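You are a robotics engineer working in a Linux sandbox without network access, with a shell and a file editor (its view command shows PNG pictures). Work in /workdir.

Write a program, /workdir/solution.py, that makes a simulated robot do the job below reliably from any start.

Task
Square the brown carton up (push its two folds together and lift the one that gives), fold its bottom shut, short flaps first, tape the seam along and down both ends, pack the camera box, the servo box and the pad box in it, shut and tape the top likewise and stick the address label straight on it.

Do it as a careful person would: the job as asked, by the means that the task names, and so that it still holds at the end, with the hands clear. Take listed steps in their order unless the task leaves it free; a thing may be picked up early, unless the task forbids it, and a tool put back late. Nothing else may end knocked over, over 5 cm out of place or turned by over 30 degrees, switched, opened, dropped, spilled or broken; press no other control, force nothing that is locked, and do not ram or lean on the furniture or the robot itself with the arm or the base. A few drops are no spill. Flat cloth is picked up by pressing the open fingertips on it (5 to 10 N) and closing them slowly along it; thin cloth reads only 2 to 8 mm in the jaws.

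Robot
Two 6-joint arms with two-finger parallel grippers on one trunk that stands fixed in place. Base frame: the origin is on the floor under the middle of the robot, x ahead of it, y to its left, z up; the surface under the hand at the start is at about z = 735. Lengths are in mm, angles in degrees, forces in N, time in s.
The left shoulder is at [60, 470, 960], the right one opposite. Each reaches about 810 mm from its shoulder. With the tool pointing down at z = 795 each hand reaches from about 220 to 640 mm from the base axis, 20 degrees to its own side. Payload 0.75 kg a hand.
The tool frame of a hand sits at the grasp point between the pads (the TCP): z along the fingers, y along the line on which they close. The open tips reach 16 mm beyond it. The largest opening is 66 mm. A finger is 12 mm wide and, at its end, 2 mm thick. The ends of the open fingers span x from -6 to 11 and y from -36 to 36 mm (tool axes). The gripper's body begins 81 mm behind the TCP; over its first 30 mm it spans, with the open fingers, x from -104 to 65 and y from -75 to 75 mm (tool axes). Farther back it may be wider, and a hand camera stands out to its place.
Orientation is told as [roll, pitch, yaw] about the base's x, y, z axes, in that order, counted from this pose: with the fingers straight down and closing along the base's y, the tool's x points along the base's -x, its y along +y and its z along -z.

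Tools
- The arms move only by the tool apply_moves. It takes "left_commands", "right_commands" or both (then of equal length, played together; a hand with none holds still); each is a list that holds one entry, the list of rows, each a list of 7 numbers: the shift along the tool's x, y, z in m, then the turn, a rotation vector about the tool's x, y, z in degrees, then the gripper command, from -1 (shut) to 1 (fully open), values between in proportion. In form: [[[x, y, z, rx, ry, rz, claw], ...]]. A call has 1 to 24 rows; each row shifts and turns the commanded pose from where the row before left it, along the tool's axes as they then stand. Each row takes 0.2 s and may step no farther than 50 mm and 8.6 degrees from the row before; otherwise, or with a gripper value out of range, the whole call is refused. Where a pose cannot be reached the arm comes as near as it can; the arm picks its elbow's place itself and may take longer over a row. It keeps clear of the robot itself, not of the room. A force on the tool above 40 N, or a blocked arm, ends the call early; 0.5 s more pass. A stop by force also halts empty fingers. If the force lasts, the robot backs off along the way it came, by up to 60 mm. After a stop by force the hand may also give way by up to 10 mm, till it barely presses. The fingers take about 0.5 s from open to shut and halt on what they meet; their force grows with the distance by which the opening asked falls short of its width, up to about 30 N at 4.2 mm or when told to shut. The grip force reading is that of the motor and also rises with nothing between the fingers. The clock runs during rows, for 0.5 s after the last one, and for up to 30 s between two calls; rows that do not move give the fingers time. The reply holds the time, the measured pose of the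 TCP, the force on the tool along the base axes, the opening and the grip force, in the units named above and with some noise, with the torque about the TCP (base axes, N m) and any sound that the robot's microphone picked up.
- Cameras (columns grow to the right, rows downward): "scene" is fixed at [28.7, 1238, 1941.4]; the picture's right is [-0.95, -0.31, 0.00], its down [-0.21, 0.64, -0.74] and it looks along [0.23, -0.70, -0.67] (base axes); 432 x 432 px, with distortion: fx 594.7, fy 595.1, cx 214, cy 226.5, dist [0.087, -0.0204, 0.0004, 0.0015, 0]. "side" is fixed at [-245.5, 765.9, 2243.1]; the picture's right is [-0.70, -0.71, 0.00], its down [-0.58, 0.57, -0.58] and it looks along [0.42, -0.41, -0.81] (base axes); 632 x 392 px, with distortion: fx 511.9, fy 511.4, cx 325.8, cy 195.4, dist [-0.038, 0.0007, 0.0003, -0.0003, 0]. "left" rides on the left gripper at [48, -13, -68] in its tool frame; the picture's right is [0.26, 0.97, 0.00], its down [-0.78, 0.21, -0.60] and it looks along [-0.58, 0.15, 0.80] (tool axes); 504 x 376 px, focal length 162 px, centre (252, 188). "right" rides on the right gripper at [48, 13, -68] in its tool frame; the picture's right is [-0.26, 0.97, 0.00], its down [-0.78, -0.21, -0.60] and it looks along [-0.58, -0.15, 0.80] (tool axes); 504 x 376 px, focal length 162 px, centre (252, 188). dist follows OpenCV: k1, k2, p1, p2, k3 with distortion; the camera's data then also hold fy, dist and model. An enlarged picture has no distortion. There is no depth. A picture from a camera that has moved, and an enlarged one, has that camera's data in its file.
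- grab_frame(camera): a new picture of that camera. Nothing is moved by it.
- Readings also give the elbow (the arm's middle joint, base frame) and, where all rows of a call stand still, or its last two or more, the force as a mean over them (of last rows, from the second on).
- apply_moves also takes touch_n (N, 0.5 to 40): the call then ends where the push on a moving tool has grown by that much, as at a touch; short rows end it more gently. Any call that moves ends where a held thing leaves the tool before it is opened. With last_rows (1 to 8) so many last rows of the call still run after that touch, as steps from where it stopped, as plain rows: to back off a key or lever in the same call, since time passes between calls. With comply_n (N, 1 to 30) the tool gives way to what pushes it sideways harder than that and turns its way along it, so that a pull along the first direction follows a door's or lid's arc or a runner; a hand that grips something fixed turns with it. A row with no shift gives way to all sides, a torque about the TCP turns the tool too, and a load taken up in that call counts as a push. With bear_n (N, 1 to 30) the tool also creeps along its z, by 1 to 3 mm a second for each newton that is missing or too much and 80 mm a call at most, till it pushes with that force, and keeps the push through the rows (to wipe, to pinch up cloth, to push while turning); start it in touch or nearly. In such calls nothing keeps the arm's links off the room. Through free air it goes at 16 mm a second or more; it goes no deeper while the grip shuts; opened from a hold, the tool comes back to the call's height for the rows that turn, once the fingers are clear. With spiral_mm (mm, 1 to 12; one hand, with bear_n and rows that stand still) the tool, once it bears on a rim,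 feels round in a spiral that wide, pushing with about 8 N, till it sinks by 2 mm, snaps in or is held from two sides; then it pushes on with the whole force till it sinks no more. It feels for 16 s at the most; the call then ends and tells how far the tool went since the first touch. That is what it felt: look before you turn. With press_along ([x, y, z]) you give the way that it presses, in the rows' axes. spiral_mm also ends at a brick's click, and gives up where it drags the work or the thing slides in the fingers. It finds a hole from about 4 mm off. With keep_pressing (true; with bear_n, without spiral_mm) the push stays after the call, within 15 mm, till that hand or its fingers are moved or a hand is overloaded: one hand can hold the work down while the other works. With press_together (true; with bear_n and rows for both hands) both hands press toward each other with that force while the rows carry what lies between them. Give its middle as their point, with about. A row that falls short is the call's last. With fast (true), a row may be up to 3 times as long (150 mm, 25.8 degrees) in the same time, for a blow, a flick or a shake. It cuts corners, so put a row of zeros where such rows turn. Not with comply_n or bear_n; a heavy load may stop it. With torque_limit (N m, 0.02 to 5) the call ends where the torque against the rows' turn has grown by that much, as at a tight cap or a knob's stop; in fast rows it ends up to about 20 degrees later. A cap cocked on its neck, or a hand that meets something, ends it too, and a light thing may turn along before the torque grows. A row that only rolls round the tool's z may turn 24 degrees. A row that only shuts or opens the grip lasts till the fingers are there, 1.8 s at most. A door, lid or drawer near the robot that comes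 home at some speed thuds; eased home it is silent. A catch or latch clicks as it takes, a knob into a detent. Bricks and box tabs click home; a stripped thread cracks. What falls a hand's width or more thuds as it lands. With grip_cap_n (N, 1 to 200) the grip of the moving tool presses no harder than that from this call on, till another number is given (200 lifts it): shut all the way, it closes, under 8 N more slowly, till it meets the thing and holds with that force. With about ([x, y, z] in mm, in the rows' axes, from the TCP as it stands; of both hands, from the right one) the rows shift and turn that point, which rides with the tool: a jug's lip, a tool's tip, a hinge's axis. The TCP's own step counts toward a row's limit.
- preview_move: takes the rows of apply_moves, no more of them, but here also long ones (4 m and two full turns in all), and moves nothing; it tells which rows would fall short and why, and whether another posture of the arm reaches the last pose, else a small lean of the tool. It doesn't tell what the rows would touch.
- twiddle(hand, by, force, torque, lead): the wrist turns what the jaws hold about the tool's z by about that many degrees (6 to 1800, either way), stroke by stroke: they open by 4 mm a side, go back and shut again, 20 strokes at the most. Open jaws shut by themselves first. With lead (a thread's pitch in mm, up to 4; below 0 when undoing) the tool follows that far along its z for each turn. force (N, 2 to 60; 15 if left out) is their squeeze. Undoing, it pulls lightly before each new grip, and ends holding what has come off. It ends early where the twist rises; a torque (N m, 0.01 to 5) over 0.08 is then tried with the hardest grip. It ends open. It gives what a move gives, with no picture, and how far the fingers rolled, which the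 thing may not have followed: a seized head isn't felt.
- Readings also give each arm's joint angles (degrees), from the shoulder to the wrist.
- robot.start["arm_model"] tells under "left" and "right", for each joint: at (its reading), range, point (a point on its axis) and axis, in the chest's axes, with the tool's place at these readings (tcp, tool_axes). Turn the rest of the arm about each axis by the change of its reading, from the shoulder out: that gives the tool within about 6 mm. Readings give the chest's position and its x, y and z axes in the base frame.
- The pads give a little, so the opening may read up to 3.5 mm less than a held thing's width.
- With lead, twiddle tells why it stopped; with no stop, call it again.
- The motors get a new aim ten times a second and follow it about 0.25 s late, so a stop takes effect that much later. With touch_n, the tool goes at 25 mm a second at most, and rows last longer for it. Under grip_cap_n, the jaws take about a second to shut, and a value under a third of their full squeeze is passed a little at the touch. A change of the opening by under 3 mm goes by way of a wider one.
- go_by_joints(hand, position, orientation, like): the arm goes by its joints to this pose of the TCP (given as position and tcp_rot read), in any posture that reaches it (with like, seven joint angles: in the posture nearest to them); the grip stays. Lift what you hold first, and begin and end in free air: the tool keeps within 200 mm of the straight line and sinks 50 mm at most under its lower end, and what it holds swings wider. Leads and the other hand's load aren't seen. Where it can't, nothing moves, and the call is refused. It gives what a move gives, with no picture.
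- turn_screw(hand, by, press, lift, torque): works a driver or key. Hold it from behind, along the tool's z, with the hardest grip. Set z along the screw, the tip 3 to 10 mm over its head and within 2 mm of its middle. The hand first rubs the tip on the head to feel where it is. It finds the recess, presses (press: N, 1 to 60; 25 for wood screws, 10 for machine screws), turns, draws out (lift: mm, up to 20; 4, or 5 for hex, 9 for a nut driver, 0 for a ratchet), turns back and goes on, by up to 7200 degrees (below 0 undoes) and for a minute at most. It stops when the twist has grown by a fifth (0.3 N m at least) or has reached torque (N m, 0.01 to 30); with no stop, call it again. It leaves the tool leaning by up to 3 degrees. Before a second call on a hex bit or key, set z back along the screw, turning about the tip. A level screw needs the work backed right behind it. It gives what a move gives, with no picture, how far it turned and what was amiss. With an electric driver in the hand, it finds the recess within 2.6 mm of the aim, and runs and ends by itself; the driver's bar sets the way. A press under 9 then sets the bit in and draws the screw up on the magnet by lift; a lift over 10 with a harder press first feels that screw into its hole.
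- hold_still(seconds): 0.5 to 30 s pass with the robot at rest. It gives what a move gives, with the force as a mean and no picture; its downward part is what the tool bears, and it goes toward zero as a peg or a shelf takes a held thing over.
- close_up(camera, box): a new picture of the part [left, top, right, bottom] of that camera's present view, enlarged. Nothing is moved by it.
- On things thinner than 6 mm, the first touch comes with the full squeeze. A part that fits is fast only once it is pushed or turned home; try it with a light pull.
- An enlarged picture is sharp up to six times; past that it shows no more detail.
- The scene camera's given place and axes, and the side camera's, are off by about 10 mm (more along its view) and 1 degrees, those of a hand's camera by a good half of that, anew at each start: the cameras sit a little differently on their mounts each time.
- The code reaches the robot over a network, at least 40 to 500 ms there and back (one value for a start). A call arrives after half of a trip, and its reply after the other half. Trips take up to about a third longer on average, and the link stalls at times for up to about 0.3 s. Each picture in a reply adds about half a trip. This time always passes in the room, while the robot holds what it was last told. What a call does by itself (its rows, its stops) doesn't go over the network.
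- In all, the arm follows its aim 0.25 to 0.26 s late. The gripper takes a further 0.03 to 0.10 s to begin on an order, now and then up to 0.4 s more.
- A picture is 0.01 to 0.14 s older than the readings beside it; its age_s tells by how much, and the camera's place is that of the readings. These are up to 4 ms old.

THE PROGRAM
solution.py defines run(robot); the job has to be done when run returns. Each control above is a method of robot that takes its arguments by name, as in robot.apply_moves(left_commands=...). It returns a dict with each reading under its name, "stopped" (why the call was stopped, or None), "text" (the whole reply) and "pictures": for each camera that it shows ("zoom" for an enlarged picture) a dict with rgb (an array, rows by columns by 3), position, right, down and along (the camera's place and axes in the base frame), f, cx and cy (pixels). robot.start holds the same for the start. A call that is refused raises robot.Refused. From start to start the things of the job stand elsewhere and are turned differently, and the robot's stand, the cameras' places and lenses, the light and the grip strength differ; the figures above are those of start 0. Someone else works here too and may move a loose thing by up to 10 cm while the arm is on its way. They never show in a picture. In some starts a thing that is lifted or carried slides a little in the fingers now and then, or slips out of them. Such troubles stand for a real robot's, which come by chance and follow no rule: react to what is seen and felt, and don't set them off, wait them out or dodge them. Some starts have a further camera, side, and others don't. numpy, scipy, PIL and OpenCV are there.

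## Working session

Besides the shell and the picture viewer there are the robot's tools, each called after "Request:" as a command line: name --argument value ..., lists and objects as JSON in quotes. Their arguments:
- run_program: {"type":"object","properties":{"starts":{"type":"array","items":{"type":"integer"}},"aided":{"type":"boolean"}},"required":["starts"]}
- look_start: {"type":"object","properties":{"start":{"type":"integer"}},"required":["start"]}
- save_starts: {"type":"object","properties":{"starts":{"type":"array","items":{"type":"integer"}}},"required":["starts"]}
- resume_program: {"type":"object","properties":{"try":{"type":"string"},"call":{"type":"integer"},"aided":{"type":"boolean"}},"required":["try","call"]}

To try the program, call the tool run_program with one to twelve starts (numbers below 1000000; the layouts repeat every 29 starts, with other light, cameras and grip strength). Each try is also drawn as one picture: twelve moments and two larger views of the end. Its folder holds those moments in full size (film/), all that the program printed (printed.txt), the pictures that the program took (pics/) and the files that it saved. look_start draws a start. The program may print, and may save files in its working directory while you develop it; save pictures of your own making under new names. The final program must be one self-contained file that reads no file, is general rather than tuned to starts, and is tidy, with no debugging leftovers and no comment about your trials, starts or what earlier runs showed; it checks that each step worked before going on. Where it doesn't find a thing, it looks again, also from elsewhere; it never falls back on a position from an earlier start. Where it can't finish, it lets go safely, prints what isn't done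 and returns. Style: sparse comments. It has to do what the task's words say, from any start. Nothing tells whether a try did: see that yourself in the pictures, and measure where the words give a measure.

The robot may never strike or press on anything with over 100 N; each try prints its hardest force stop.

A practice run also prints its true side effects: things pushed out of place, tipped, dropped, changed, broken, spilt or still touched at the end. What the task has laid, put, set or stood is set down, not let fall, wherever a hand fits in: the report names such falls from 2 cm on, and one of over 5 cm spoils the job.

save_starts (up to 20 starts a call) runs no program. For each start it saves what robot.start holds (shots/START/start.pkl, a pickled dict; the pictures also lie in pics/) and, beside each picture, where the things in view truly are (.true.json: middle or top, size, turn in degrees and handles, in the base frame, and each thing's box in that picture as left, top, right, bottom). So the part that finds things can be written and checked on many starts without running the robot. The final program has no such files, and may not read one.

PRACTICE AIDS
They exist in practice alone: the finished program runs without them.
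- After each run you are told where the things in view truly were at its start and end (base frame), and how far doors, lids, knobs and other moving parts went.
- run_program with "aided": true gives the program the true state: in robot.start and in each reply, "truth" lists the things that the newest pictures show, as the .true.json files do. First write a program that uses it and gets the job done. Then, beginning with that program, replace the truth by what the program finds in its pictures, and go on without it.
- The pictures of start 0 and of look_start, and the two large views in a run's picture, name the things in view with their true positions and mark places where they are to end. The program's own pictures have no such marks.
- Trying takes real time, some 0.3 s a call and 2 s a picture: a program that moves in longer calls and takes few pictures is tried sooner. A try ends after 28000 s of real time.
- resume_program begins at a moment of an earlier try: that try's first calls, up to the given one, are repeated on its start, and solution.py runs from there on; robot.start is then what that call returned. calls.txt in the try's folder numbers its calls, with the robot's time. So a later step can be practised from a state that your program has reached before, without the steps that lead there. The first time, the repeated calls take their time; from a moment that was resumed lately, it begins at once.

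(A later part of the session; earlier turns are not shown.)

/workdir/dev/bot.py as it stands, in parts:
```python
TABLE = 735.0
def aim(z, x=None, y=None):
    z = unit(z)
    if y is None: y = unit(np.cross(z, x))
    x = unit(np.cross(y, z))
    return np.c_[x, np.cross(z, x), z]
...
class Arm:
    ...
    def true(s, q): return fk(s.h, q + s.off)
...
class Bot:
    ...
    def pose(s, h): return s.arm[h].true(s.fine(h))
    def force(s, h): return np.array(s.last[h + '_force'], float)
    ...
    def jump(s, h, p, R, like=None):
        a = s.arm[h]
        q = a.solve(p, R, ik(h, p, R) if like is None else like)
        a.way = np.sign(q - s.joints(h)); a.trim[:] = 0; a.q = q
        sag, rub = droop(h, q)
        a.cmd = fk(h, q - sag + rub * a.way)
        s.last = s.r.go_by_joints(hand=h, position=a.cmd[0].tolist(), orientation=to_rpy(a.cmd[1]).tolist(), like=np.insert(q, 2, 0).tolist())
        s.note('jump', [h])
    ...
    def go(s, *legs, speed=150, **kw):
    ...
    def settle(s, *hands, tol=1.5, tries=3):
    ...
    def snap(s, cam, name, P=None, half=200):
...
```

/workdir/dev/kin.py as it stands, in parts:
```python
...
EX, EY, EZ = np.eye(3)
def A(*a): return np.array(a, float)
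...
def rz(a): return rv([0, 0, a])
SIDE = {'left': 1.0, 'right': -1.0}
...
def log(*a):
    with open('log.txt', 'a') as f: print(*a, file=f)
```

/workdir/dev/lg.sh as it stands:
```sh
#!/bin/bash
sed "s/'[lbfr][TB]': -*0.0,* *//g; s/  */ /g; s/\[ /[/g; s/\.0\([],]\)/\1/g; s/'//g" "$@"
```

View /tmp/m.png

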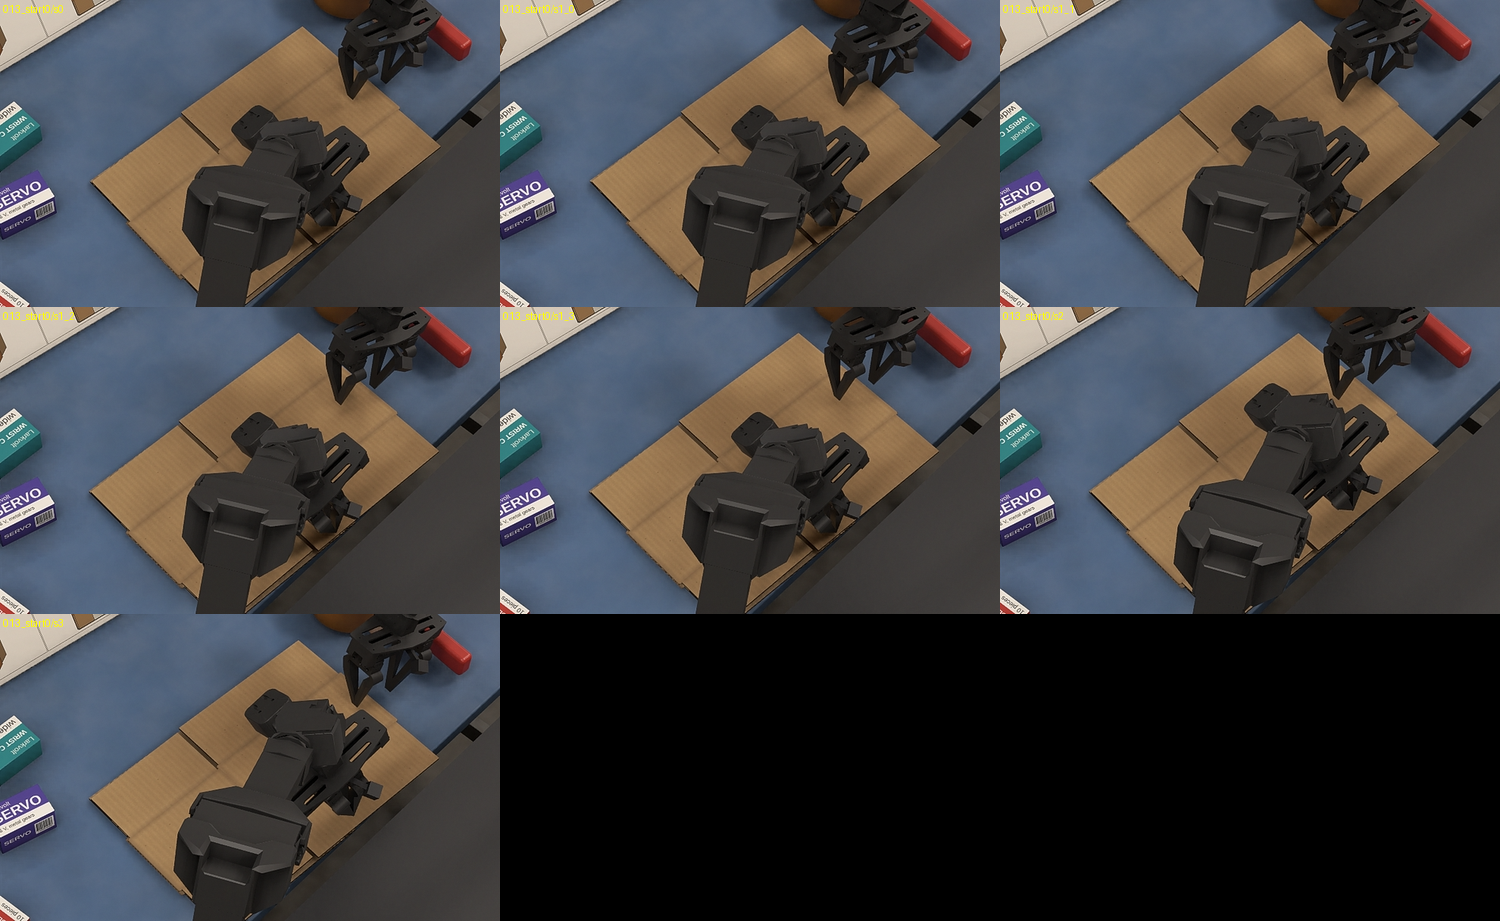

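```bash
cd /workdir; python - <<'EOF'
import json,glob
for s in range(10):
    T={}
    for f in glob.glob(f'shots/{s}/pics/*.true.json'):
        d=json.load(open(f))
        for t in (d if isinstance(d,list) else d.get('things',d)):
            T[t['name']]=t
    print(s,[(k.replace('brown ',''),[round(x) for x in T[k].get('centre',T[k].get('top'))[:2]],round(T[k]['yaw'])) for k in ['brown carton','red tape gun','camera box','servo box','pad box','address label'] if k in T])
    if s==4:
        for k,t in T.items(): print('   ',t)
EOF
```

```text
0 [('carton', [361, 96], -94), ('red tape gun', [433, -275], -5), ('camera box', [613, 236], 89), ('servo box', [523, 282], -104), ('pad box', [439, 391], 6), ('address label', [498, -450], -100)]
1 [('carton', [412, 195], -110), ('red tape gun', [511, -131], 5), ('camera box', [352, 493], 26), ('servo box', [380, 396], 8), ('pad box', [489, 375], -33), ('address label', [415, -287], -89)]
2 [('carton', [371, 203], -53), ('red tape gun', [476, -205], 7), ('camera box', [435, 428], -157), ('servo box', [564, 275], -160), ('pad box', [576, 361], -3), ('address label', [504, -429], -64)]
3 [('carton', [396, 57], -76), ('red tape gun', [482, -271], 4), ('camera box', [627, 90], 59), ('servo box', [348, 297], -35), ('pad box', [458, 318], 67), ('address label', [378, -461], -71)]
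4 [('carton', [535, 175], -90), ('red tape gun', [544, -186], 2), ('camera box', [738, 374], -7), ('servo box', [447, 454], 118), ('pad box', [556, 370], -69), ('address label', [503, -335], -90)]
    {'name': 'brown carton', 'centre': [535.0, 175.0, 737.0], 'size': [220.0, 101.0, 4.0], 'yaw': -90.0, 'tilt': 0, 'foot_top_z': [735.0, 738.0]}
    {'name': 'camera box', 'centre': [738.0, 374.0, 752.0], 'size': [90.0, 52.0, 34.0], 'yaw': -7.0, 'tilt': 0, 'foot_top_z': [735.0, 769.0], 'box': [231, 233, 254, 259]}
    {'name': 'brown carton inside', 'top': [490.0, 175.0, 813.0], 'size': [208.0, 138.0], 'yaw': -90.0}
    {'name': 'servo box', 'centre': [447.0, 454.0, 755.0], 'size': [75.0, 45.0, 40.0], 'yaw': 118.0, 'tilt': 0, 'foot_top_z': [735.0, 775.0], 'box': [277, 164, 315, 195]}
    {'name': 'pad box', 'centre': [556.0, 370.0, 751.0], 'size': [65.0, 42.0, 32.0], 'yaw': -69.0, 'tilt': 0, 'foot_top_z': [735.0, 767.0], 'box': [238, 196, 265, 217]}
    {'name': 'address label', 'centre': [503.0, -335.0, 810.0], 'size': [76.0, 100.0, 0.0], 'yaw': -90.0, 'tilt': 0, 'foot_top_z': [809.0, 811.0]}
    {'name': 'brown carton back bottom flap', 'centre': [446.0, 25.0, 746.0], 'handles': [[416.0, -11.0, 746.0]], 'moves': 'turns', 'axis': [0.0, -1.0, 0.0], 'pivot': [484.0, 25.0, 746.0], 'now': 0.0, 'shut_open': [90.0, 0.0], 'box': [34, 112, 156, 159]}
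    {'name': 'brown carton right bottom flap', 'centre': [450.0, -10.0, 739.0], 'handles': [[420.0, 14.0, 739.0]], 'moves': 'turns', 'axis': [0.0, 1.0, -0.03], 'pivot': [488.0, -10.0, 739.0], 'now': -0.0, 'shut_open': [90.0, 0.0]}
    {'name': 'brown carton back wall', 'centre': [535.0, 25.0, 746.0], 'moves': 'turns', 'axis': [-1.0, 0.0, 0.0], 'pivot': [535.0, -85.0, 744.0], 'now': 178.0, 'shut_open': [90.0, 0.0], 'box': [52, 149, 105, 165]}
    {'name': 'brown carton right wall', 'centre': [535.0, -10.0, 739.0], 'moves': 'turns', 'axis': [-1.0, 0.0, 0.0], 'pivot': [535.0, 65.0, 738.0], 'now': 2.0, 'shut_open': [90.0, 0.0]}
    {'name': 'brown carton left bottom flap', 'centre': [450.0, 210.0, 743.0], 'handles': [[420.0, 186.0, 744.0]], 'moves': 'turns', 'axis': [0.0, -1.0, 0.03], 'pivot': [488.0, 210.0, 743.0], 'now': 0.0, 'shut_open': [90.0, 0.0], 'box': [156, 137, 226, 179]}
    {'name': 'brown carton front bottom flap', 'centre': [446.0, 175.0, 737.0], 'handles': [[416.0, 211.0, 737.0]], 'moves': 'turns', 'axis': [0.0, 1.0, 0.0], 'pivot': [484.0, 175.0, 737.0], 'now': 0.0, 'shut_open': [90.0, 0.0], 'box': [122, 127, 227, 172]}
    {'name': 'red tape gun', 'centre': [544.0, -186.0, 764.0], 'size': [307.0, 125.0, 58.0], 'yaw': 2.0, 'tilt': 0, 'foot_top_z': [735.0, 793.0], 'handles': [[451.0, -207.0, 764.0]], 'box': [0, 146, 43, 175]}
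    {'name': 'brown carton left wall', 'centre': [535.0, 210.0, 743.0], 'moves': 'turns', 'axis': [-1.0, 0.0, 0.0], 'pivot': [535.0, 135.0, 744.0], 'now': 2.0, 'shut_open': [90.0, 0.0], 'box': [180, 175, 224, 207]}
    {'name': 'brown carton right top flap', 'centre': [620.0, -10.0, 739.0], 'handles': [[650.0, -10.0, 739.0]], 'moves': 'turns', 'axis': [0.0, -1.0, 0.03], 'pivot': [582.0, -10.0, 739.0], 'now': -0.0, 'shut_open': [90.0, 0.0]}
    {'name': 'brown carton back top flap', 'centre': [624.0, 25.0, 746.0], 'handles': [[654.0, 25.0, 746.0]], 'moves': 'turns', 'axis': [0.0, 1.0, 0.0], 'pivot': [586.0, 25.0, 746.0], 'now': 0.0, 'shut_open': [90.0, 0.0]}
5 [('carton', [352, 107], -62), ('camera box', [372, 333], 22), ('servo box', [490, 302], -31), ('pad box', [570, 131], 144), ('address label', [333, -451], -81)]
6 [('carton', [535, 175], -90), ('camera box', [591, 466], -102), ('servo box', [380, 458], 71), ('pad box', [717, 330], 27), ('address label', [503, -335], -90)]
7 [('red tape gun', [507, -238], 8), ('camera box', [538, 330], -72), ('servo box', [336, 359], 40), ('pad box', [445, 320], -60), ('address label', [406, -410], -87)]
8 [('carton', [458, 158], -71), ('camera box', [631, 278], 85), ('servo box', [480, 388], 170), ('pad box', [737, 291], -172), ('address label', [492, -415], -77)]
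9 [('carton', [501, 212], -89), ('red tape gun', [523, -133], -10), ('camera box', [471, 402], -40), ('servo box', [471, 516], -68), ('pad box', [687, 331], 162), ('address label', [452, -326], -78)]
```

```bash
cd /workdir; cat > dev/e2.py <<'EOF'
import os
L, Rr = 'left', 'right'
sin = lambda a: np.sin(np.radians(a)); cos = lambda a: np.cos(np.radians(a))
def run(robot):
    b = Bot(robot)
    b.arm[L].off = A(.88,.56+.5,-.39,-3.02,.74,-.27); b.arm[Rr].off = A(-.58,0,.33,2.47,-1.09,4.35)
    c = A(361,96,TABLE); yaw=-94.4
    e = rz(yaw) @ EX; f = np.cross(EZ, e); F0 = c - 110*e; K = c + 110*e; V = c+100*e+30*EZ
    rt=42; rop=66
    RL = aim(e*sin(15) - EZ*cos(15) - f*.15, x=-f); RR = aim(-e*sin(rt) - EZ*cos(rt), x=-f)
    left = lambda P: (P - RL @ A(0,0,16), RL, 0)
    right = lambda P: (P - RR @ A(0,-rop/2,16), RR, rop)
    P = K - 35*e - 119*f
    b.jump(Rr, *right(K+165*e+60*EZ)[:2]); b.jump(L, *left(P+60*EZ)[:2])
    b.go({Rr:right(K+165*e+30*EZ), L:left(P+30*EZ)}, speed=80)
    b.go({Rr:right(K+165*e+0*EZ), L:left(P-2*EZ)}, speed=30)
    b.snap('side','s0',V,200)
    b.go({Rr:right(K+140*e+0*EZ)}, speed=30)
    b.snap('side','s0b',V,200)
    for j,th in enumerate((3,6,9,12,17)):
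        b.go({Rr:right(K+(150*cos(th)-10)*e+(150*sin(th))*EZ)}, speed=20)
        b.snap('side','s1_%d'%(j),V,200)
    b.go({L:left(P+90*EZ-20*f)}, speed=50)
    b.snap('side','s2',V,200)
    b.go({Rr:right(K+150*e+5*EZ)},{Rr:right(K+175*e+5*EZ)}, speed=30)
    b.snap('side','s3',V,200)
EOF
cat dev/kin.py dev/bot.py dev/e2.py > solution.py
```

```text
(no output)
```

Request:
run_program --starts '[0]' --aided true

```text
start 0: the program ran to its end; ended at 26 s after 21 calls; force stops 0; side effects: none; picture: runs/014_start0/film.png
truly, at the start (base frame, mm): brown carton middle [361.0, 96.0, 737.0], turned -94.0 degrees; camera box middle [613.0, 236.0, 752.0], turned 89.0 degrees; brown carton inside top [317.0, 99.0, 813.0], turned -94.0 degrees; servo box middle [523.0, 282.0, 755.0], turned -104.0 degrees; pad box middle [439.0, 391.0, 751.0], turned 6.0 degrees; address label middle [498.0, -450.0, 810.0], turned -100.0 degrees; ball of twine middle [435.0, 520.0, 770.0], turned -90.0 degrees; brown carton back bottom flap middle [261.0, -47.0, 746.0], turned to 0.0 degrees (shut 90.0, open 0.0); brown carton back wall middle [350.0, -54.0, 746.0], turned to 178.0 degrees (shut 90.0, open 0.0); brown carton left wall middle [364.0, 131.0, 743.0], turned to 2.0 degrees (shut 90.0, open 0.0); brown carton left top flap middle [449.0, 124.0, 743.0], turned to 0.0 degrees (shut 90.0, open 0.0); brown carton back top flap middle [438.0, -61.0, 746.0], turned to 0.0 degrees (shut 90.0, open 0.0); brown carton front bottom flap middle [273.0, 103.0, 737.0], turned to 0.0 degrees (shut 90.0, open 0.0); brown carton left bottom flap middle [279.0, 137.0, 743.0], turned to 0.0 degrees (shut 90.0, open 0.0); brown carton front top flap middle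 [450.0, 89.0, 737.0], turned to 0.0 degrees (shut 90.0, open 0.0); red tape gun middle [433.0, -275.0, 764.0], turned -5.0 degrees
truly, at the end (base frame, mm): brown carton middle [356.0, 102.0, 737.0], turned -92.0 degrees; camera box middle [613.0, 236.0, 752.0], turned 89.0 degrees; brown carton inside top [312.0, 104.0, 814.0], turned -92.0 degrees; servo box middle [523.0, 282.0, 755.0], turned -104.0 degrees; pad box middle [439.0, 391.0, 751.0], turned 6.0 degrees; address label middle [498.0, -450.0, 810.0], turned -100.0 degrees; brown carton right wall middle [348.0, -83.0, 739.0], turned to 2.0 degrees (shut 90.0, open 0.0); brown carton right bottom flap middle [264.0, -79.0, 739.0], turned to -0.2 degrees (shut 90.0, open 0.0); brown carton back wall middle [350.0, -48.0, 746.0], turned to 178.0 degrees (shut 90.0, open 0.0); brown carton back bottom flap middle [261.0, -44.0, 746.0], turned to 0.7 degrees (shut 90.0, open 0.0); brown carton right top flap middle [433.0, -87.0, 740.0], turned to 0.2 degrees (shut 90.0, open 0.0); brown carton front bottom flap middle [268.0, 106.0, 738.0], turned to 1.1 degrees (shut 90.0, open 0.0); brown carton left bottom flap middle [273.0, 141.0, 744.0], turned to -1.1 degrees (shut 90.0, open 0.0); red tape gun middle [434.0, -281.0, 764.0], turned -13.0 degrees; brown carton back top flap middle [439.0, -52.0, 746.0], turned to 0.1 degrees (shut 90.0, open 0.0); brown carton left wall middle [358.0, 137.0, 743.0], turned to 2.0 degrees (shut 90.0, open 0.0)
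truly, parts that move: brown carton back bottom flap turns from 90 (shut) to 0 (open) degrees: 0 at the start, 0 to 2.6 on the way, 0.7 at the end; brown carton back wall turns from 90 (shut) to 0 (open) degrees: 178 at the start, 178 to 178 on the way, 178 at the end; brown carton left wall turns from 90 (shut) to 0 (open) degrees: 2 at the start, 2 to 2 on the way, 2 at the end; brown carton left top flap turns from 90 (shut) to 0 (open) degrees: 0 at the start, 0 to 0.1 on the way, 0.1 at the end; brown carton back top flap turns from 90 (shut) to 0 (open) degrees: 0 at the start, 0 to 0.1 on the way, 0.1 at the end; brown carton front bottom flap turns from 90 (shut) to 0 (open) degrees: 0 at the start, 0 to 1.6 on the way, 1.1 at the end; brown carton left bottom flap turns from 90 (shut) to 0 (open) degrees: 0 at the start, -1.2 to 0 on the way, -1.1 at the end; brown carton front top flap turns from 90 (shut) to 0 (open) degrees: 0 at the start, 0 to 0 on the way, 0 at the end
```

```bash
cd /workdir; d=$(ls -d runs/* | tail -1); bash dev/lg.sh $d/log.txt; python dev/mont.py 3 500 $d/s[0-9]*.png
```

```text
2 jump r [341. -164.4 829. ] err [0.7 0.3 0.6] [0.2 -0.1 0.3] F [3.9 2.1 -2. ] op 66.1 
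4 jump l [239.3 34.3 810.3] err [-0.1 1.1 -0.6] [0.1 0.1 0.2] F [1.2 -0.2 0.5] op 65.9 
6 move l [239.3 34.3 780.3] err [-0.7 1.6 -1.7] [0.1 -0. 0.1] F [0.5 -0.4 1.3] op 0.2 
6 move r [341. -164.4 799. ] err [0.6 -2.4 -2.9] [-0.5 -0. -0.2] F [-0.4 -0.6 2.3] op 66.1 
8 move l [239.3 34.3 748.3] err [-1.3 -0.5 8.1] [-0.3 0.1 -0.1] F [-2.6 9.2 15.2] op 0.2 
8 move r [341. -164.4 769. ] err [2.4 1. 3.2] [0.6 -0. -0.7] F [-6.9 -2.7 11. ] op 66.1 
 truth s0 ([362, 93, 737], -94, 0) {fB: 0.1, bB: 0.7, bw: 178, lw: 2, }
10 move r [342.9 -139.5 769. ] err [2.5 -5. 0. ] [-0.3 0.3 -1. ] F [-5.6 -11.3 10.6] op 66.1 
 truth s0b ([361, 94, 737], -94, 0) {fB: 0.3, bB: 1.1, bw: 178, lw: 2, }
12 move r [342.9 -139.3 776.8] err [2.2 -3.7 -2.8] [-0.4 -0.2 -0.2] F [3.8 -2.3 -4.3] op 66.1 
 truth s1_0 ([361, 94, 740], -93, 2) {fB: 1.5, bB: 2.5, bw: 178, lB: -1.1, lw: 2, }
13 move r [342.9 -138.7 784.7] err [1.5 -4.4 -6.1] [-0.7 -0.1 -0. ] F [4.1 -2. -7.3] op 66.1 
 truth s1_1 ([361, 93, 745], -93, 4) {fB: 1.6, bB: 2.6, bw: 178, lB: -1.2, lw: 2, }
15 move r [343. -137.6 792.4] err [0.7 -5.5 -7.6] [-0.9 0.2 -0.1] F [2.4 -3.1 -6.5] op 66.1 
 truth s1_2 ([360, 93, 753], -93, 8) {fB: 1.6, bB: 2.6, bw: 178, lB: -1.2, lw: 2, }
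16 move r [343.1 -136.2 800.2] err [-0.3 -6.7 -9.4] [-1.3 0.6 -0.5] F [-0.7 -7.7 -6.3] op 66.1 
 truth s1_3 ([359, 93, 761], -93, 11) {fB: 1.6, bB: 2.6, bw: 178, lB: -1.2, lw: 2, }
18 move r [343.4 -133. 812.8] err [2.3 -7.2 -6.9] [-1. -0. -0.3] F [0.9 -7.5 -5.6] op 66.1 
 truth s1_4 ([354, 97, 778], -91, 19) {fB: 1.6, bB: 2.6, bw: 178, lB: -1.2, lw: 2, }
22 move l [219.3 35.8 840.3] err [-0.8 1.8 -2.3] [0.6 0.1 0. ] F [0.1 0.5 -3.5] op 0.2 
 truth s2 ([357, 101, 750], -92, 7) {bw: 178, bB: 1.5, fB: 1.3, lB: -1.2, lw: 2, }
26 move r [340.2 -174.4 774. ] err [0.5 2. 2. ] [0.5 -0.1 0. ] F [1.1 3.4 -1.4] op 66.1 
 truth s3 ([356, 102, 737], -92, 0) {bw: 178, bB: 0.7, fB: 1.1, lB: -1.1, bT: 0.1, lw: 2, lT: 0.1}
```

View /tmp/m.png

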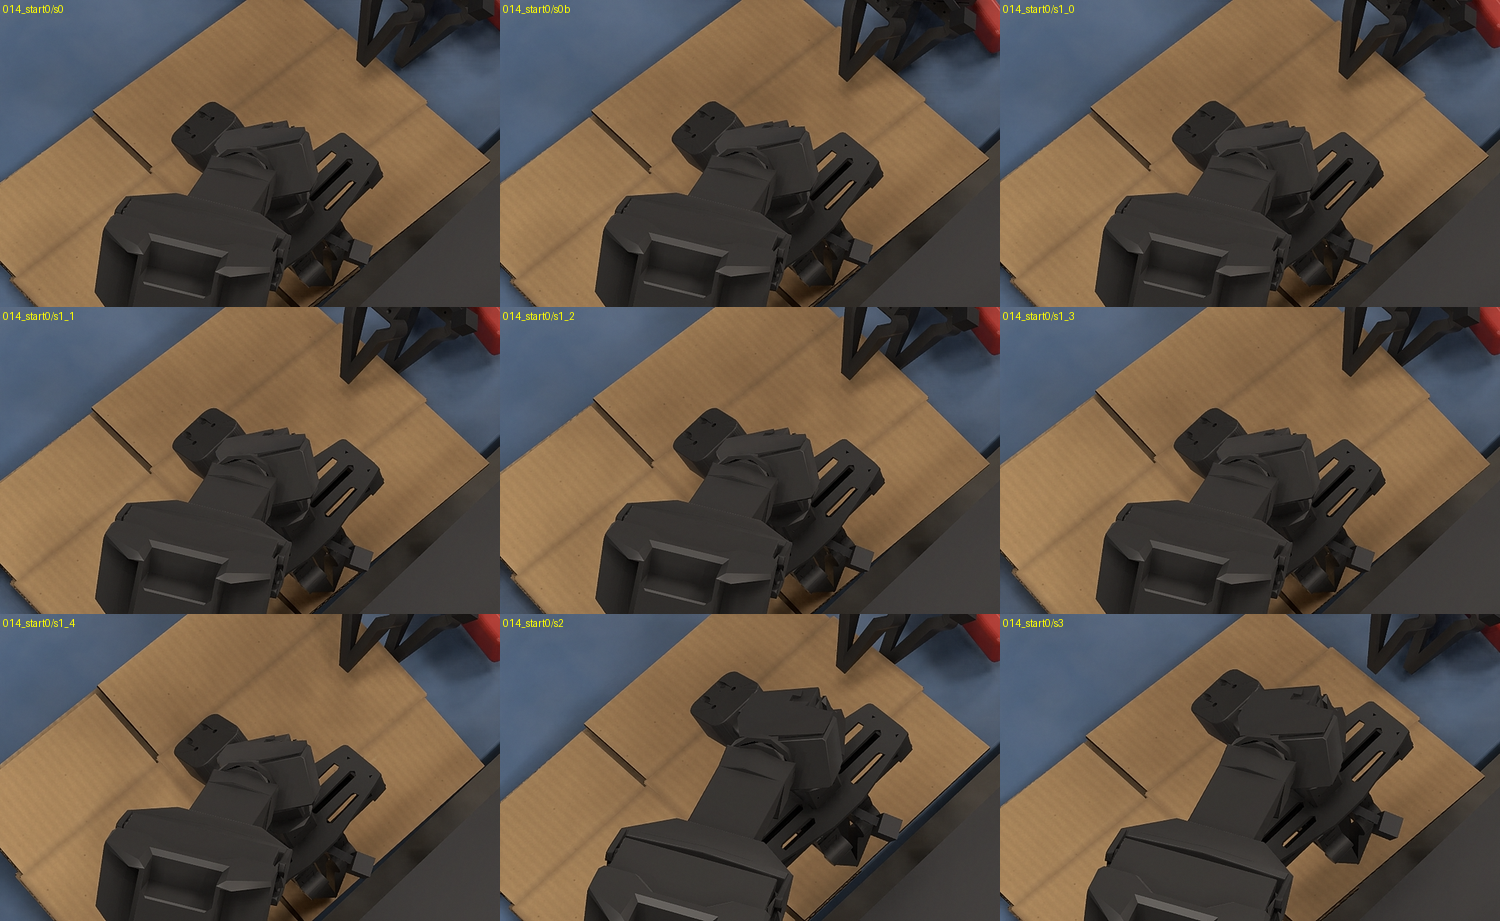

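```bash
cd /workdir; cat > dev/e2.py <<'EOF'
L, Rr = 'left', 'right'
sin = lambda a: np.sin(np.radians(a)); cos = lambda a: np.cos(np.radians(a))
def run(robot):
    b = Bot(robot)
    b.arm[L].off = A(.88,.56+.5,-.39,-3.02,.74,-.27); b.arm[Rr].off = A(-.58,0,.33,2.47,-1.09,4.35)
    c = A(361,96,TABLE); yaw=-94.4
    first=True
    for k,(lt,rt) in enumerate(((43,42),(43,32),(43,37))):
        e = rz(yaw) @ EX; f = np.cross(EZ, e); F0 = c - 110*e; K = c + 110*e; V = c+60*e+40*EZ
        RL = aim(e*sin(lt) - EZ*cos(lt), x=-f); RR = aim(-e*sin(rt) - EZ*cos(rt), x=e)
        left = lambda P: (P - RL @ A(0,0,16), RL, 0)
        right = lambda P: (P - RR @ A(6,0,16), RR, 0)
        if first: b.jump(Rr, *right(K+170*e+60*EZ)[:2]); b.jump(L, *left(F0-15*e+60*EZ)[:2]); first=False
        b.go({Rr:right(K+170*e+20*EZ), L:left(F0-15*e+20*EZ)}, speed=80)
        b.go({Rr:right(K+170*e-1*EZ), L:left(F0-15*e-3*EZ)}, speed=30)
        b.snap('side','s%d_a'%(k),V,300)
        b.go({Rr:right(K+157*e-1*EZ), L:left(F0+0*e-3*EZ)}, speed=30)
        for j,(s,up) in enumerate(((12,0),(20,6),(23,18),(27,35))):
            b.go({Rr:right(K+(157-s)*e+up*EZ), L:left(F0+s*.8*e-(3+s*.1)*EZ)}, speed=20)
            b.snap('side','s%d_%d'%(k,j),V,300)
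            if b.last['stopped']: break
        if b.T['left wall']['now']>5:
            for h in SIDE: 
                p,R=b.arm[h].goal; b.go({h:(p+A(0,SIDE[h]*40,20),R)},speed=30)
            b.snap('side','end',V,300); return
        b.go({Rr:right(K+147*e+4*EZ), L:left(F0+5*e)}, speed=30)
        b.go({Rr:right(K+170*e+4*EZ), L:left(F0-15*e+2*EZ)},{Rr:right(K+170*e+30*EZ), L:left(F0-15*e+30*EZ)}, speed=50)
        b.snap('side','r%d'%k,V,300)
        c = A(*b.T['brown carton']['centre'][:2],TABLE); yaw=b.T['brown carton']['yaw']
EOF
cat dev/kin.py dev/bot.py dev/e2.py > solution.py
```

```text
(no output)
```

Request:
run_program --starts '[0]' --aided true

```text
start 0: the program ran to its end; ended at 34 s after 26 calls; force stops 2, the hardest at 45 N; side effects: none; picture: runs/015_start0/film.png
truly, at the start (base frame, mm): brown carton middle [361.0, 96.0, 737.0], turned -94.0 degrees; camera box middle [613.0, 236.0, 752.0], turned 89.0 degrees; brown carton inside top [317.0, 99.0, 813.0], turned -94.0 degrees; servo box middle [523.0, 282.0, 755.0], turned -104.0 degrees; pad box middle [439.0, 391.0, 751.0], turned 6.0 degrees; address label middle [498.0, -450.0, 810.0], turned -100.0 degrees; ball of twine middle [435.0, 520.0, 770.0], turned -90.0 degrees; brown carton back bottom flap middle [261.0, -47.0, 746.0], turned to 0.0 degrees (shut 90.0, open 0.0); brown carton back wall middle [350.0, -54.0, 746.0], turned to 178.0 degrees (shut 90.0, open 0.0); brown carton left wall middle [364.0, 131.0, 743.0], turned to 2.0 degrees (shut 90.0, open 0.0); brown carton left top flap middle [449.0, 124.0, 743.0], turned to 0.0 degrees (shut 90.0, open 0.0); brown carton back top flap middle [438.0, -61.0, 746.0], turned to 0.0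 degrees (shut 90.0, open 0.0); brown carton front bottom flap middle [273.0, 103.0, 737.0], turned to 0.0 degrees (shut 90.0, open 0.0); brown carton left bottom flap middle [279.0, 137.0, 743.0], turned to 0.0 degrees (shut 90.0, open 0.0); brown carton front top flap middle [450.0, 89.0, 737.0], turned to 0.0 degrees (shut 90.0, open 0.0); red tape gun middle [433.0, -275.0, 764.0], turned -5.0 degrees
truly, at the end (base frame, mm): brown carton middle [371.0, 90.0, 737.0], turned -96.0 degrees; camera box middle [613.0, 236.0, 752.0], turned 89.0 degrees; brown carton inside top [327.0, 95.0, 813.0], turned -96.0 degrees; servo box middle [523.0, 282.0, 755.0], turned -104.0 degrees; pad box middle [439.0, 391.0, 751.0], turned 6.0 degrees; address label middle [498.0, -450.0, 810.0], turned -100.0 degrees; red tape gun middle [439.0, -266.0, 764.0], turned -4.0 degrees; brown carton left wall middle [375.0, 125.0, 743.0], turned to 2.0 degrees (shut 90.0, open 0.0); brown carton right wall middle [350.0, -94.0, 739.0], turned to 2.0 degrees (shut 90.0, open 0.0); brown carton right top flap middle [435.0, -103.0, 739.0], turned to 0.0 degrees (shut 90.0, open 0.0); brown carton left top flap middle [459.0, 116.0, 743.0], turned to 0.0 degrees (shut 90.0, open 0.0); brown carton left bottom flap middle [291.0, 135.0, 743.0], turned to 0.0 degrees (shut 90.0, open 0.0); brown carton back wall middle [354.0, -59.0, 746.0], turned to 178.0 degrees (shut 90.0, open 0.0); brown carton right bottom flap middle [266.0, -84.0, 739.0], turned to 0.0 degrees (shut 90.0, open 0.0); brown carton back top flap middle [442.0, -69.0, 746.0], turned to 0.0 degrees (shut 90.0, open 0.0); brown carton front top flap middle [459.0, 80.0, 737.0], turned to 0.1 degrees (shut 90.0, open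 0.0)
truly, parts that move: brown carton back bottom flap turns from 90 (shut) to 0 (open) degrees: 0 at the start, 0 to 0 on the way, 0 at the end; brown carton back wall turns from 90 (shut) to 0 (open) degrees: 178 at the start, 174.6 to 178 on the way, 178 at the end; brown carton left wall turns from 90 (shut) to 0 (open) degrees: 2 at the start, 2 to 5.5 on the way, 2 at the end; brown carton left top flap turns from 90 (shut) to 0 (open) degrees: 0 at the start, 0 to 0 on the way, 0 at the end; brown carton back top flap turns from 90 (shut) to 0 (open) degrees: 0 at the start, 0 to 0 on the way, 0 at the end; brown carton front bottom flap turns from 90 (shut) to 0 (open) degrees: 0 at the start, 0 to 0.1 on the way, 0.1 at the end; brown carton left bottom flap turns from 90 (shut) to 0 (open) degrees: 0 at the start, 0 to 0 on the way, 0 at the end; brown carton front top flap turns from 90 (shut) to 0 (open) degrees: 0 at the start, 0 to 0.1 on the way, 0.1 at the end
```

```bash
cd /workdir; d=$(ls -d runs/* | tail -1); bash dev/lg.sh $d/log.txt; python dev/mont.py 5 380 $d/s[0-9]*.png
```

```text
4 jump r [339. -189.4 810.9] err [1. 0.5 0.9] [0. -0.1 0.1] F [3.7 1.8 -2. ] op 66.1 
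6 jump l [371.4 231.5 806.7] err [0.3 0.4 -0.1] [0.2 -0.2 -0.1] F [1.9 -0.4 0.7] op 65.9 
7 move r [339. -189.4 770.9] err [2.2 -0.8 -0.5] [-0.3 -0.2 -0.2] F [-3.4 -1.5 2.5] op 0.0 
7 move l [371.4 231.5 766.7] err [2.1 1.3 -0.2] [-0.1 -0.2 -0. ] F [-2.3 1.8 2.8] op 0.1 
9 move r [339. -189.4 749.9] err [4.1 2. 8.2] [1. -0.2 -1. ] F [-8. -5.9 22.7] op 0.0 
9 move l [371.4 231.5 743.7] err [1.8 0.8 1.2] [-0.3 -0.1 0.1] F [-3.6 1.2 2.5] op 0.1 
 truth s0_a ([361, 96, 737], -94, 0) {lw: 2, bw: 178, }
11 move r [340. -176.4 749.9] err [6.8 0.7 7.9] [0.7 -0.7 -1.2] F [-4.1 -8.6 18.7] op 0.0 
11 move l [370.3 216.6 743.7] err [1.1 -0.4 1. ] [0. -0.2 -0. ] F [-2.2 1.1 2.8] op 0.1 
12 move r [341. -164.5 750.9] err [8.3 -10.2 7. ] [0.5 -0.7 -1.8] F [-0.2 1.6 3. ] op 0.0 stopped in row 4 (right hand): the force on the tool passed its limit at 45 N (the reading 
12 move l [369.5 207. 742.5] err [4.2 9. 2.4] [0.2 -0.4 0.4] F [1.3 0.8 2.4] op 0.1 stopped in row 4 (right hand): the force on the tool passed its limit at 45 N (the reading 
 truth s0_0 ([363, 93, 737], -95, 0) {lw: 2, bw: 178, fT: 0.1, fB: 0.1, }
14 move r [340.8 -166.5 754.9] err [5.7 -5.1 2.2] [-0.4 -0.6 -0.5] F [-2.9 -11.7 6.1] op 0.0 
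14 move l [369.9 211.6 746.7] err [6.3 4.1 3.7] [-0.1 -0.9 0.6] F [3.2 8.2 -2.8] op 0.1 
16 move r [339. -189.4 780.9] err [2.3 2.5 4.8] [0.7 -0.7 0.2] F [2.7 2.4 -3.7] op 0.0 
16 move l [371.4 231.5 776.7] err [1.9 -0.4 6. ] [-0.8 -0.6 -0.2] F [2.6 -1.2 -3.3] op 0.1 
 truth r0 ([363, 92, 737], -95, 0) {lw: 2, bw: 178, fT: 0.1, fB: 0.1}
18 move r [338.3 -190.3 771.7] err [1.5 2.9 6. ] [0.7 -0.5 0.2] F [-0.4 -1.3 -2.5] op 0.0 
18 move l [374.8 227.4 766.7] err [3.2 -2.9 7.3] [-0.9 -0.8 -0.3] F [-3.3 1.5 2.3] op 0.1 
19 move r [338.3 -190.3 750.7] err [1.2 4.2 5.2] [0.2 -0.9 0.3] F [-2.4 -2. 1.7] op 0.0 
19 move l [374.8 227.4 743.7] err [3.9 -3.6 5.5] [-0.9 -1. -0.5] F [-2.2 1.9 2.3] op 0.1 
 truth s1_a ([363, 92, 737], -95, 0) {lw: 2, bw: 178, fT: 0.1, fB: 0.1}
21 move r [339.4 -177.4 750.7] err [1.2 0.5 3.7] [0.1 -0.9 0.2] F [-3.5 -5.7 2. ] op 0.0 
21 move l [373.5 212.5 743.7] err [4.4 -0.9 5. ] [-0.4 -1.1 -0. ] F [-3. 5.2 5.3] op 0.1 
23 move r [340.5 -165.4 751.7] err [5.8 -10.7 2.4] [-0.6 -0.8 -1. ] F [-5.2 -21. 8.9] op 0.0 
23 move l [372.7 202.9 742.5] err [9.3 8.5 6.1] [0. -1.4 0.7] F [-6.3 19.9 13.3] op 0.1 
 truth s1_0 ([365, 90, 737], -96, 0) {lw: 2, bw: 178, fT: 0.1, fB: 0.1, }
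25 move r [341.2 -157.4 757.7] err [7.4 -18.8 -3.5] [-1.5 -0.3 -1.4] F [-3.4 -27.4 -1.9] op 0.0 
25 move l [372.1 196.5 741.7] err [12.6 14.4 7. ] [0.2 -1.7 1.1] F [-6.8 29.4 15.6] op 0.1 
 truth s1_1 ([368, 90, 737], -96, 0) {lw: 2.1, bw: 178, fT: 0.1, fB: 0.1, }
27 move r [341.4 -154.4 769.7] err [6. -21.4 -10.3] [-2. 0.2 -1.4] F [-1.7 -31.1 -2.8] op 0.0 
27 move l [371.9 194.1 741.4] err [14.5 16.1 6.9] [0.2 -1.8 1.3] F [-5.9 32.7 20.9] op 0.1 
 truth s1_2 ([369, 89, 737], -97, 0) {lw: 4.1, bw: 175.9, fT: 0.1, fB: 0.1}
28 move r [341.8 -150.5 786.7] err [7.8 -25.8 -22.6] [-1.7 -0.2 -1.3] F [0. -3.9 1.5] op 0.0 stopped in row 3 (left hand): the force on the tool passed its limit at 41 N (the readings 
28 move l [371.7 190.9 741. ] err [16.7 19.9 7.9] [0. -2.1 1.4] F [0.8 3. 3.9] op 0.1 stopped in row 3 (left hand): the force on the tool passed its limit at 41 N (the readings 
 truth s1_3 ([371, 89, 737], -97, 0) {lw: 5.5, bw: 174.6, fT: 0.1, fB: 0.1}
31 move l [388.3 250.9 768.9] err [1.3 -2.3 6.6] [-0.4 -0.4 -0.2] F [3.2 -1.2 -3.4] op 0.1 
34 move r [349.5 -216.2 784.1] err [1.4 3.3 3.1] [0.4 -0.3 0.3] F [3.5 2.9 -2.7] op 0.0 
 truth end ([371, 90, 737], -96, 0) {lw: 2, bw: 178, fT: 0.1, fB: 0.1, }
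```

View /tmp/m.png

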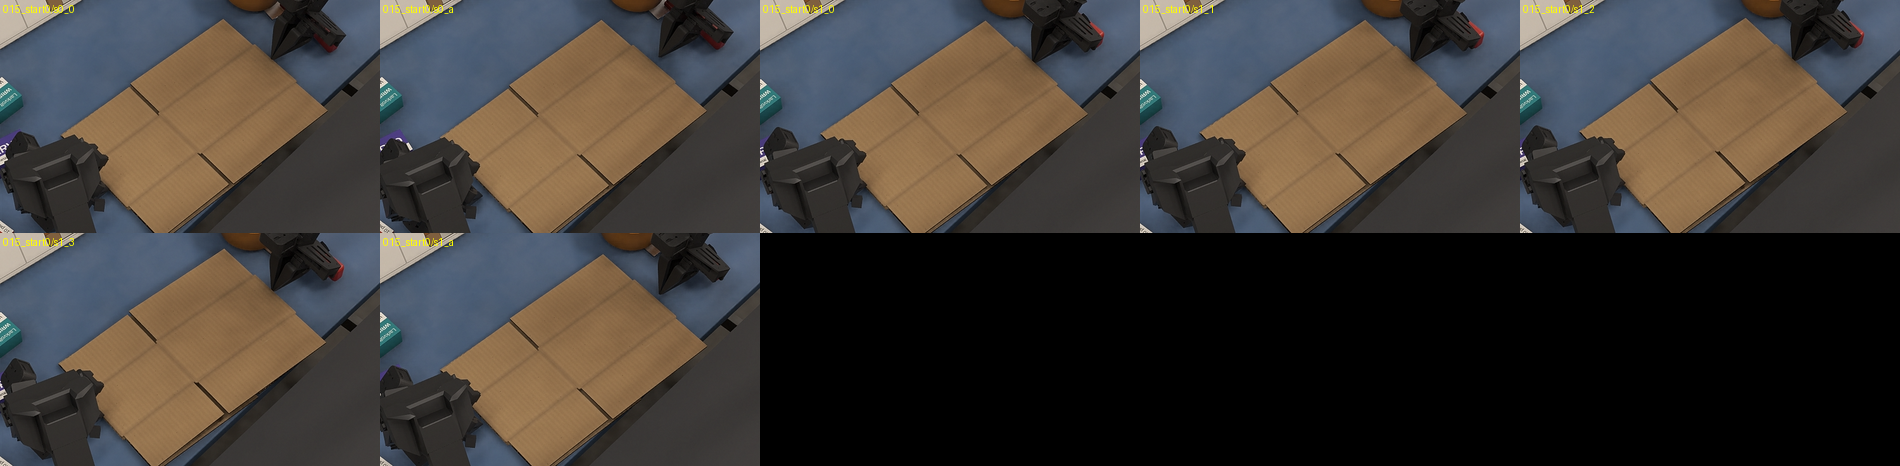

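```bash
cd /workdir; cat > dev/e2.py <<'EOF'
L, Rr = 'left', 'right'
sin = lambda a: np.sin(np.radians(a)); cos = lambda a: np.cos(np.radians(a))
def run(robot):
    b = Bot(robot)
    b.arm[L].off = A(.88,.56+.5,-.39,-3.02,.74,-.27); b.arm[Rr].off = A(-.58,0,.33,2.47,-1.09,4.35)
    c = A(361,96,TABLE); yaw=-94.4
    bias={L:0,Rr:0}; lt,rt=43,30
    note=b.note; b.note=lambda *a:None
    for k,(hl,hr) in enumerate([(0,0)]+[(l,r) for l in (-1,2,4) for r in (0,2.5,5)]):
        e = rz(yaw) @ EX; f = np.cross(EZ, e); F0 = c - 110*e; K = c + 110*e; V = c+60*e+40*EZ
        RL = aim(e*sin(lt) - EZ*cos(lt), x=-f); RR = aim(-e*sin(rt) - EZ*cos(rt), x=e)
        TL, TR = A(0,2,16), A(6,0,16)
        left = lambda P: (P - RL @ TL + bias[L]*EZ, RL, 0)
        right = lambda P: (P - RR @ TR + bias[Rr]*EZ, RR, 0)
        tip = lambda h: b.pose(h)[0] + b.pose(h)[1] @ (TL if h==L else TR)
        if k==0 or b.last['stopped']: b.jump(Rr, *right(K+170*e+40*EZ)[:2]); b.jump(L, *left(F0-15*e+40*EZ)[:2])
        if k==0:
            b.go({Rr:right(K+170*e+10*EZ), L:left(F0-15*e+10*EZ)}, speed=80)
            for z in (2,-2,-5,-8):
                b.go({Rr:right(K+170*e+z*EZ), L:left(F0-15*e+z*EZ)}, speed=20)
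                log(z,[(tip(h),b.force(h)) for h in SIDE])
            bias={h:tip(h)[2]-TABLE for h in SIDE}; log(bias)
            b.go({Rr:right(K+170*e+15*EZ), L:left(F0-15*e+15*EZ)}, speed=40)
            continue
        b.go({Rr:right(K+170*e+hr*EZ), L:left(F0-15*e+hl*EZ)},{Rr:right(K+160*e+hr*EZ), L:left(F0-6*e+hl*EZ)}, speed=30)
        b.settle(L,Rr,tol=.8)
        st=lambda tag: log(tag,*[f'{h[0]} s {(tip(h)-F0)@e:.1f} z {tip(h)[2]-bias[h]-TABLE:.1f} F {b.force(h)}' for h in SIDE])
        log('TRIAL',hl,hr)
        b.go({Rr:right(K+152*e+hr*EZ), L:left(F0+2*e+hl*EZ)}, speed=20); st('touch')
        b.go({Rr:right(K+144*e+hr*EZ), L:left(F0+9*e+hl*EZ)}, speed=20); st('push')
        b.go({Rr:right(K+143*e+(hr+22)*EZ)}, speed=20); st('lift')
        b.snap('side','s%d'%(k),V,300)
        b.go({Rr:right(K+147*e+(hr+2)*EZ), L:left(F0+5*e+hl*EZ)},{Rr:right(K+170*e+(hr+2)*EZ), L:left(F0-15*e+2*EZ)},{Rr:right(K+170*e+15*EZ), L:left(F0-15*e+15*EZ)}, speed=40)
        b.snap('side','r%d'%k,V,300)
        c = A(*b.T['brown carton']['centre'][:2],TABLE); yaw=b.T['brown carton']['yaw']
EOF
cat dev/kin.py dev/bot.py dev/e2.py > solution.py
```

```text
(no output)
```

Request:
run_program --starts '[0]' --aided true

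```text
start 0: the program ran to its end; ended at 125 s after 98 calls; force stops 2, the hardest at 41 N; side effects: none; picture: runs/016_start0/film.png
truly, at the start (base frame, mm): brown carton middle [361.0, 96.0, 737.0], turned -94.0 degrees; camera box middle [613.0, 236.0, 752.0], turned 89.0 degrees; brown carton inside top [317.0, 99.0, 813.0], turned -94.0 degrees; servo box middle [523.0, 282.0, 755.0], turned -104.0 degrees; pad box middle [439.0, 391.0, 751.0], turned 6.0 degrees; address label middle [498.0, -450.0, 810.0], turned -100.0 degrees; ball of twine middle [435.0, 520.0, 770.0], turned -90.0 degrees; brown carton back bottom flap middle [261.0, -47.0, 746.0], turned to 0.0 degrees (shut 90.0, open 0.0); brown carton back wall middle [350.0, -54.0, 746.0], turned to 178.0 degrees (shut 90.0, open 0.0); brown carton left wall middle [364.0, 131.0, 743.0], turned to 2.0 degrees (shut 90.0, open 0.0); brown carton left top flap middle [449.0, 124.0, 743.0], turned to 0.0 degrees (shut 90.0, open 0.0); brown carton back top flap middle [438.0, -61.0, 746.0], turned to 0.0 degrees (shut 90.0, open 0.0); brown carton front bottom flap middle [273.0, 103.0, 737.0], turned to 0.0 degrees (shut 90.0, open 0.0); brown carton left bottom flap middle [279.0, 137.0, 743.0], turned to 0.0 degrees (shut 90.0, open 0.0); brown carton front top flap middle [450.0, 89.0, 737.0], turned to 0.0 degrees (shut 90.0, open 0.0); red tape gun middle [433.0, -275.0, 764.0], turned -5.0 degrees
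truly, at the end (base frame, mm): brown carton middle [367.0, 91.0, 737.0], turned -93.0 degrees; camera box middle [613.0, 236.0, 752.0], turned 89.0 degrees; brown carton inside top [322.0, 93.0, 813.0], turned -93.0 degrees; servo box middle [523.0, 282.0, 755.0], turned -104.0 degrees; pad box middle [439.0, 391.0, 751.0], turned 6.0 degrees; address label middle [498.0, -450.0, 810.0], turned -100.0 degrees; brown carton left wall middle [369.0, 126.0, 743.0], turned to 2.0 degrees (shut 90.0, open 0.0); brown carton right wall middle [357.0, -94.0, 739.0], turned to 2.0 degrees (shut 90.0, open 0.0); brown carton left top flap middle [454.0, 121.0, 743.0], turned to 0.0 degrees (shut 90.0, open 0.0); brown carton right bottom flap middle [272.0, -89.0, 739.0], turned to -0.0 degrees (shut 90.0, open 0.0); brown carton left bottom flap middle [284.0, 130.0, 743.0], turned to 0.0 degrees (shut 90.0, open 0.0); red tape gun middle [433.0, -275.0, 764.0], turned -5.0 degrees; brown carton right top flap middle [441.0, -99.0, 739.0], turned to -0.0 degrees (shut 90.0, open 0.0); brown carton back wall middle [358.0, -59.0, 746.0], turned to 178.0 degrees (shut 90.0, open 0.0); brown carton front top flap middle [455.0, 86.0, 737.0], turned to 0.1 degrees (shut 90.0, open 0.0); brown carton back bottom flap middle [270.0, -54.0, 746.0], turned to 0.1 degrees (shut 90.0, open 0.0)
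truly, parts that move: brown carton back bottom flap turns from 90 (shut) to 0 (open) degrees: 0 at the start, 0 to 0.1 on the way, 0.1 at the end; brown carton back wall turns from 90 (shut) to 0 (open) degrees: 178 at the start, 168.7 to 178 on the way, 178 at the end; brown carton left wall turns from 90 (shut) to 0 (open) degrees: 2 at the start, 2 to 11.3 on the way, 2 at the end; brown carton left top flap turns from 90 (shut) to 0 (open) degrees: 0 at the start, 0 to 0 on the way, 0 at the end; brown carton back top flap turns from 90 (shut) to 0 (open) degrees: 0 at the start, 0 to 0 on the way, 0 at the end; brown carton front bottom flap turns from 90 (shut) to 0 (open) degrees: 0 at the start, 0 to 0.1 on the way, 0.1 at the end; brown carton left bottom flap turns from 90 (shut) to 0 (open) degrees: 0 at the start, 0 to 0 on the way, 0 at the end; brown carton front top flap turns from 90 (shut) to 0 (open) degrees: 0 at the start, 0 to 0.1 on the way, 0.1 at the end
```

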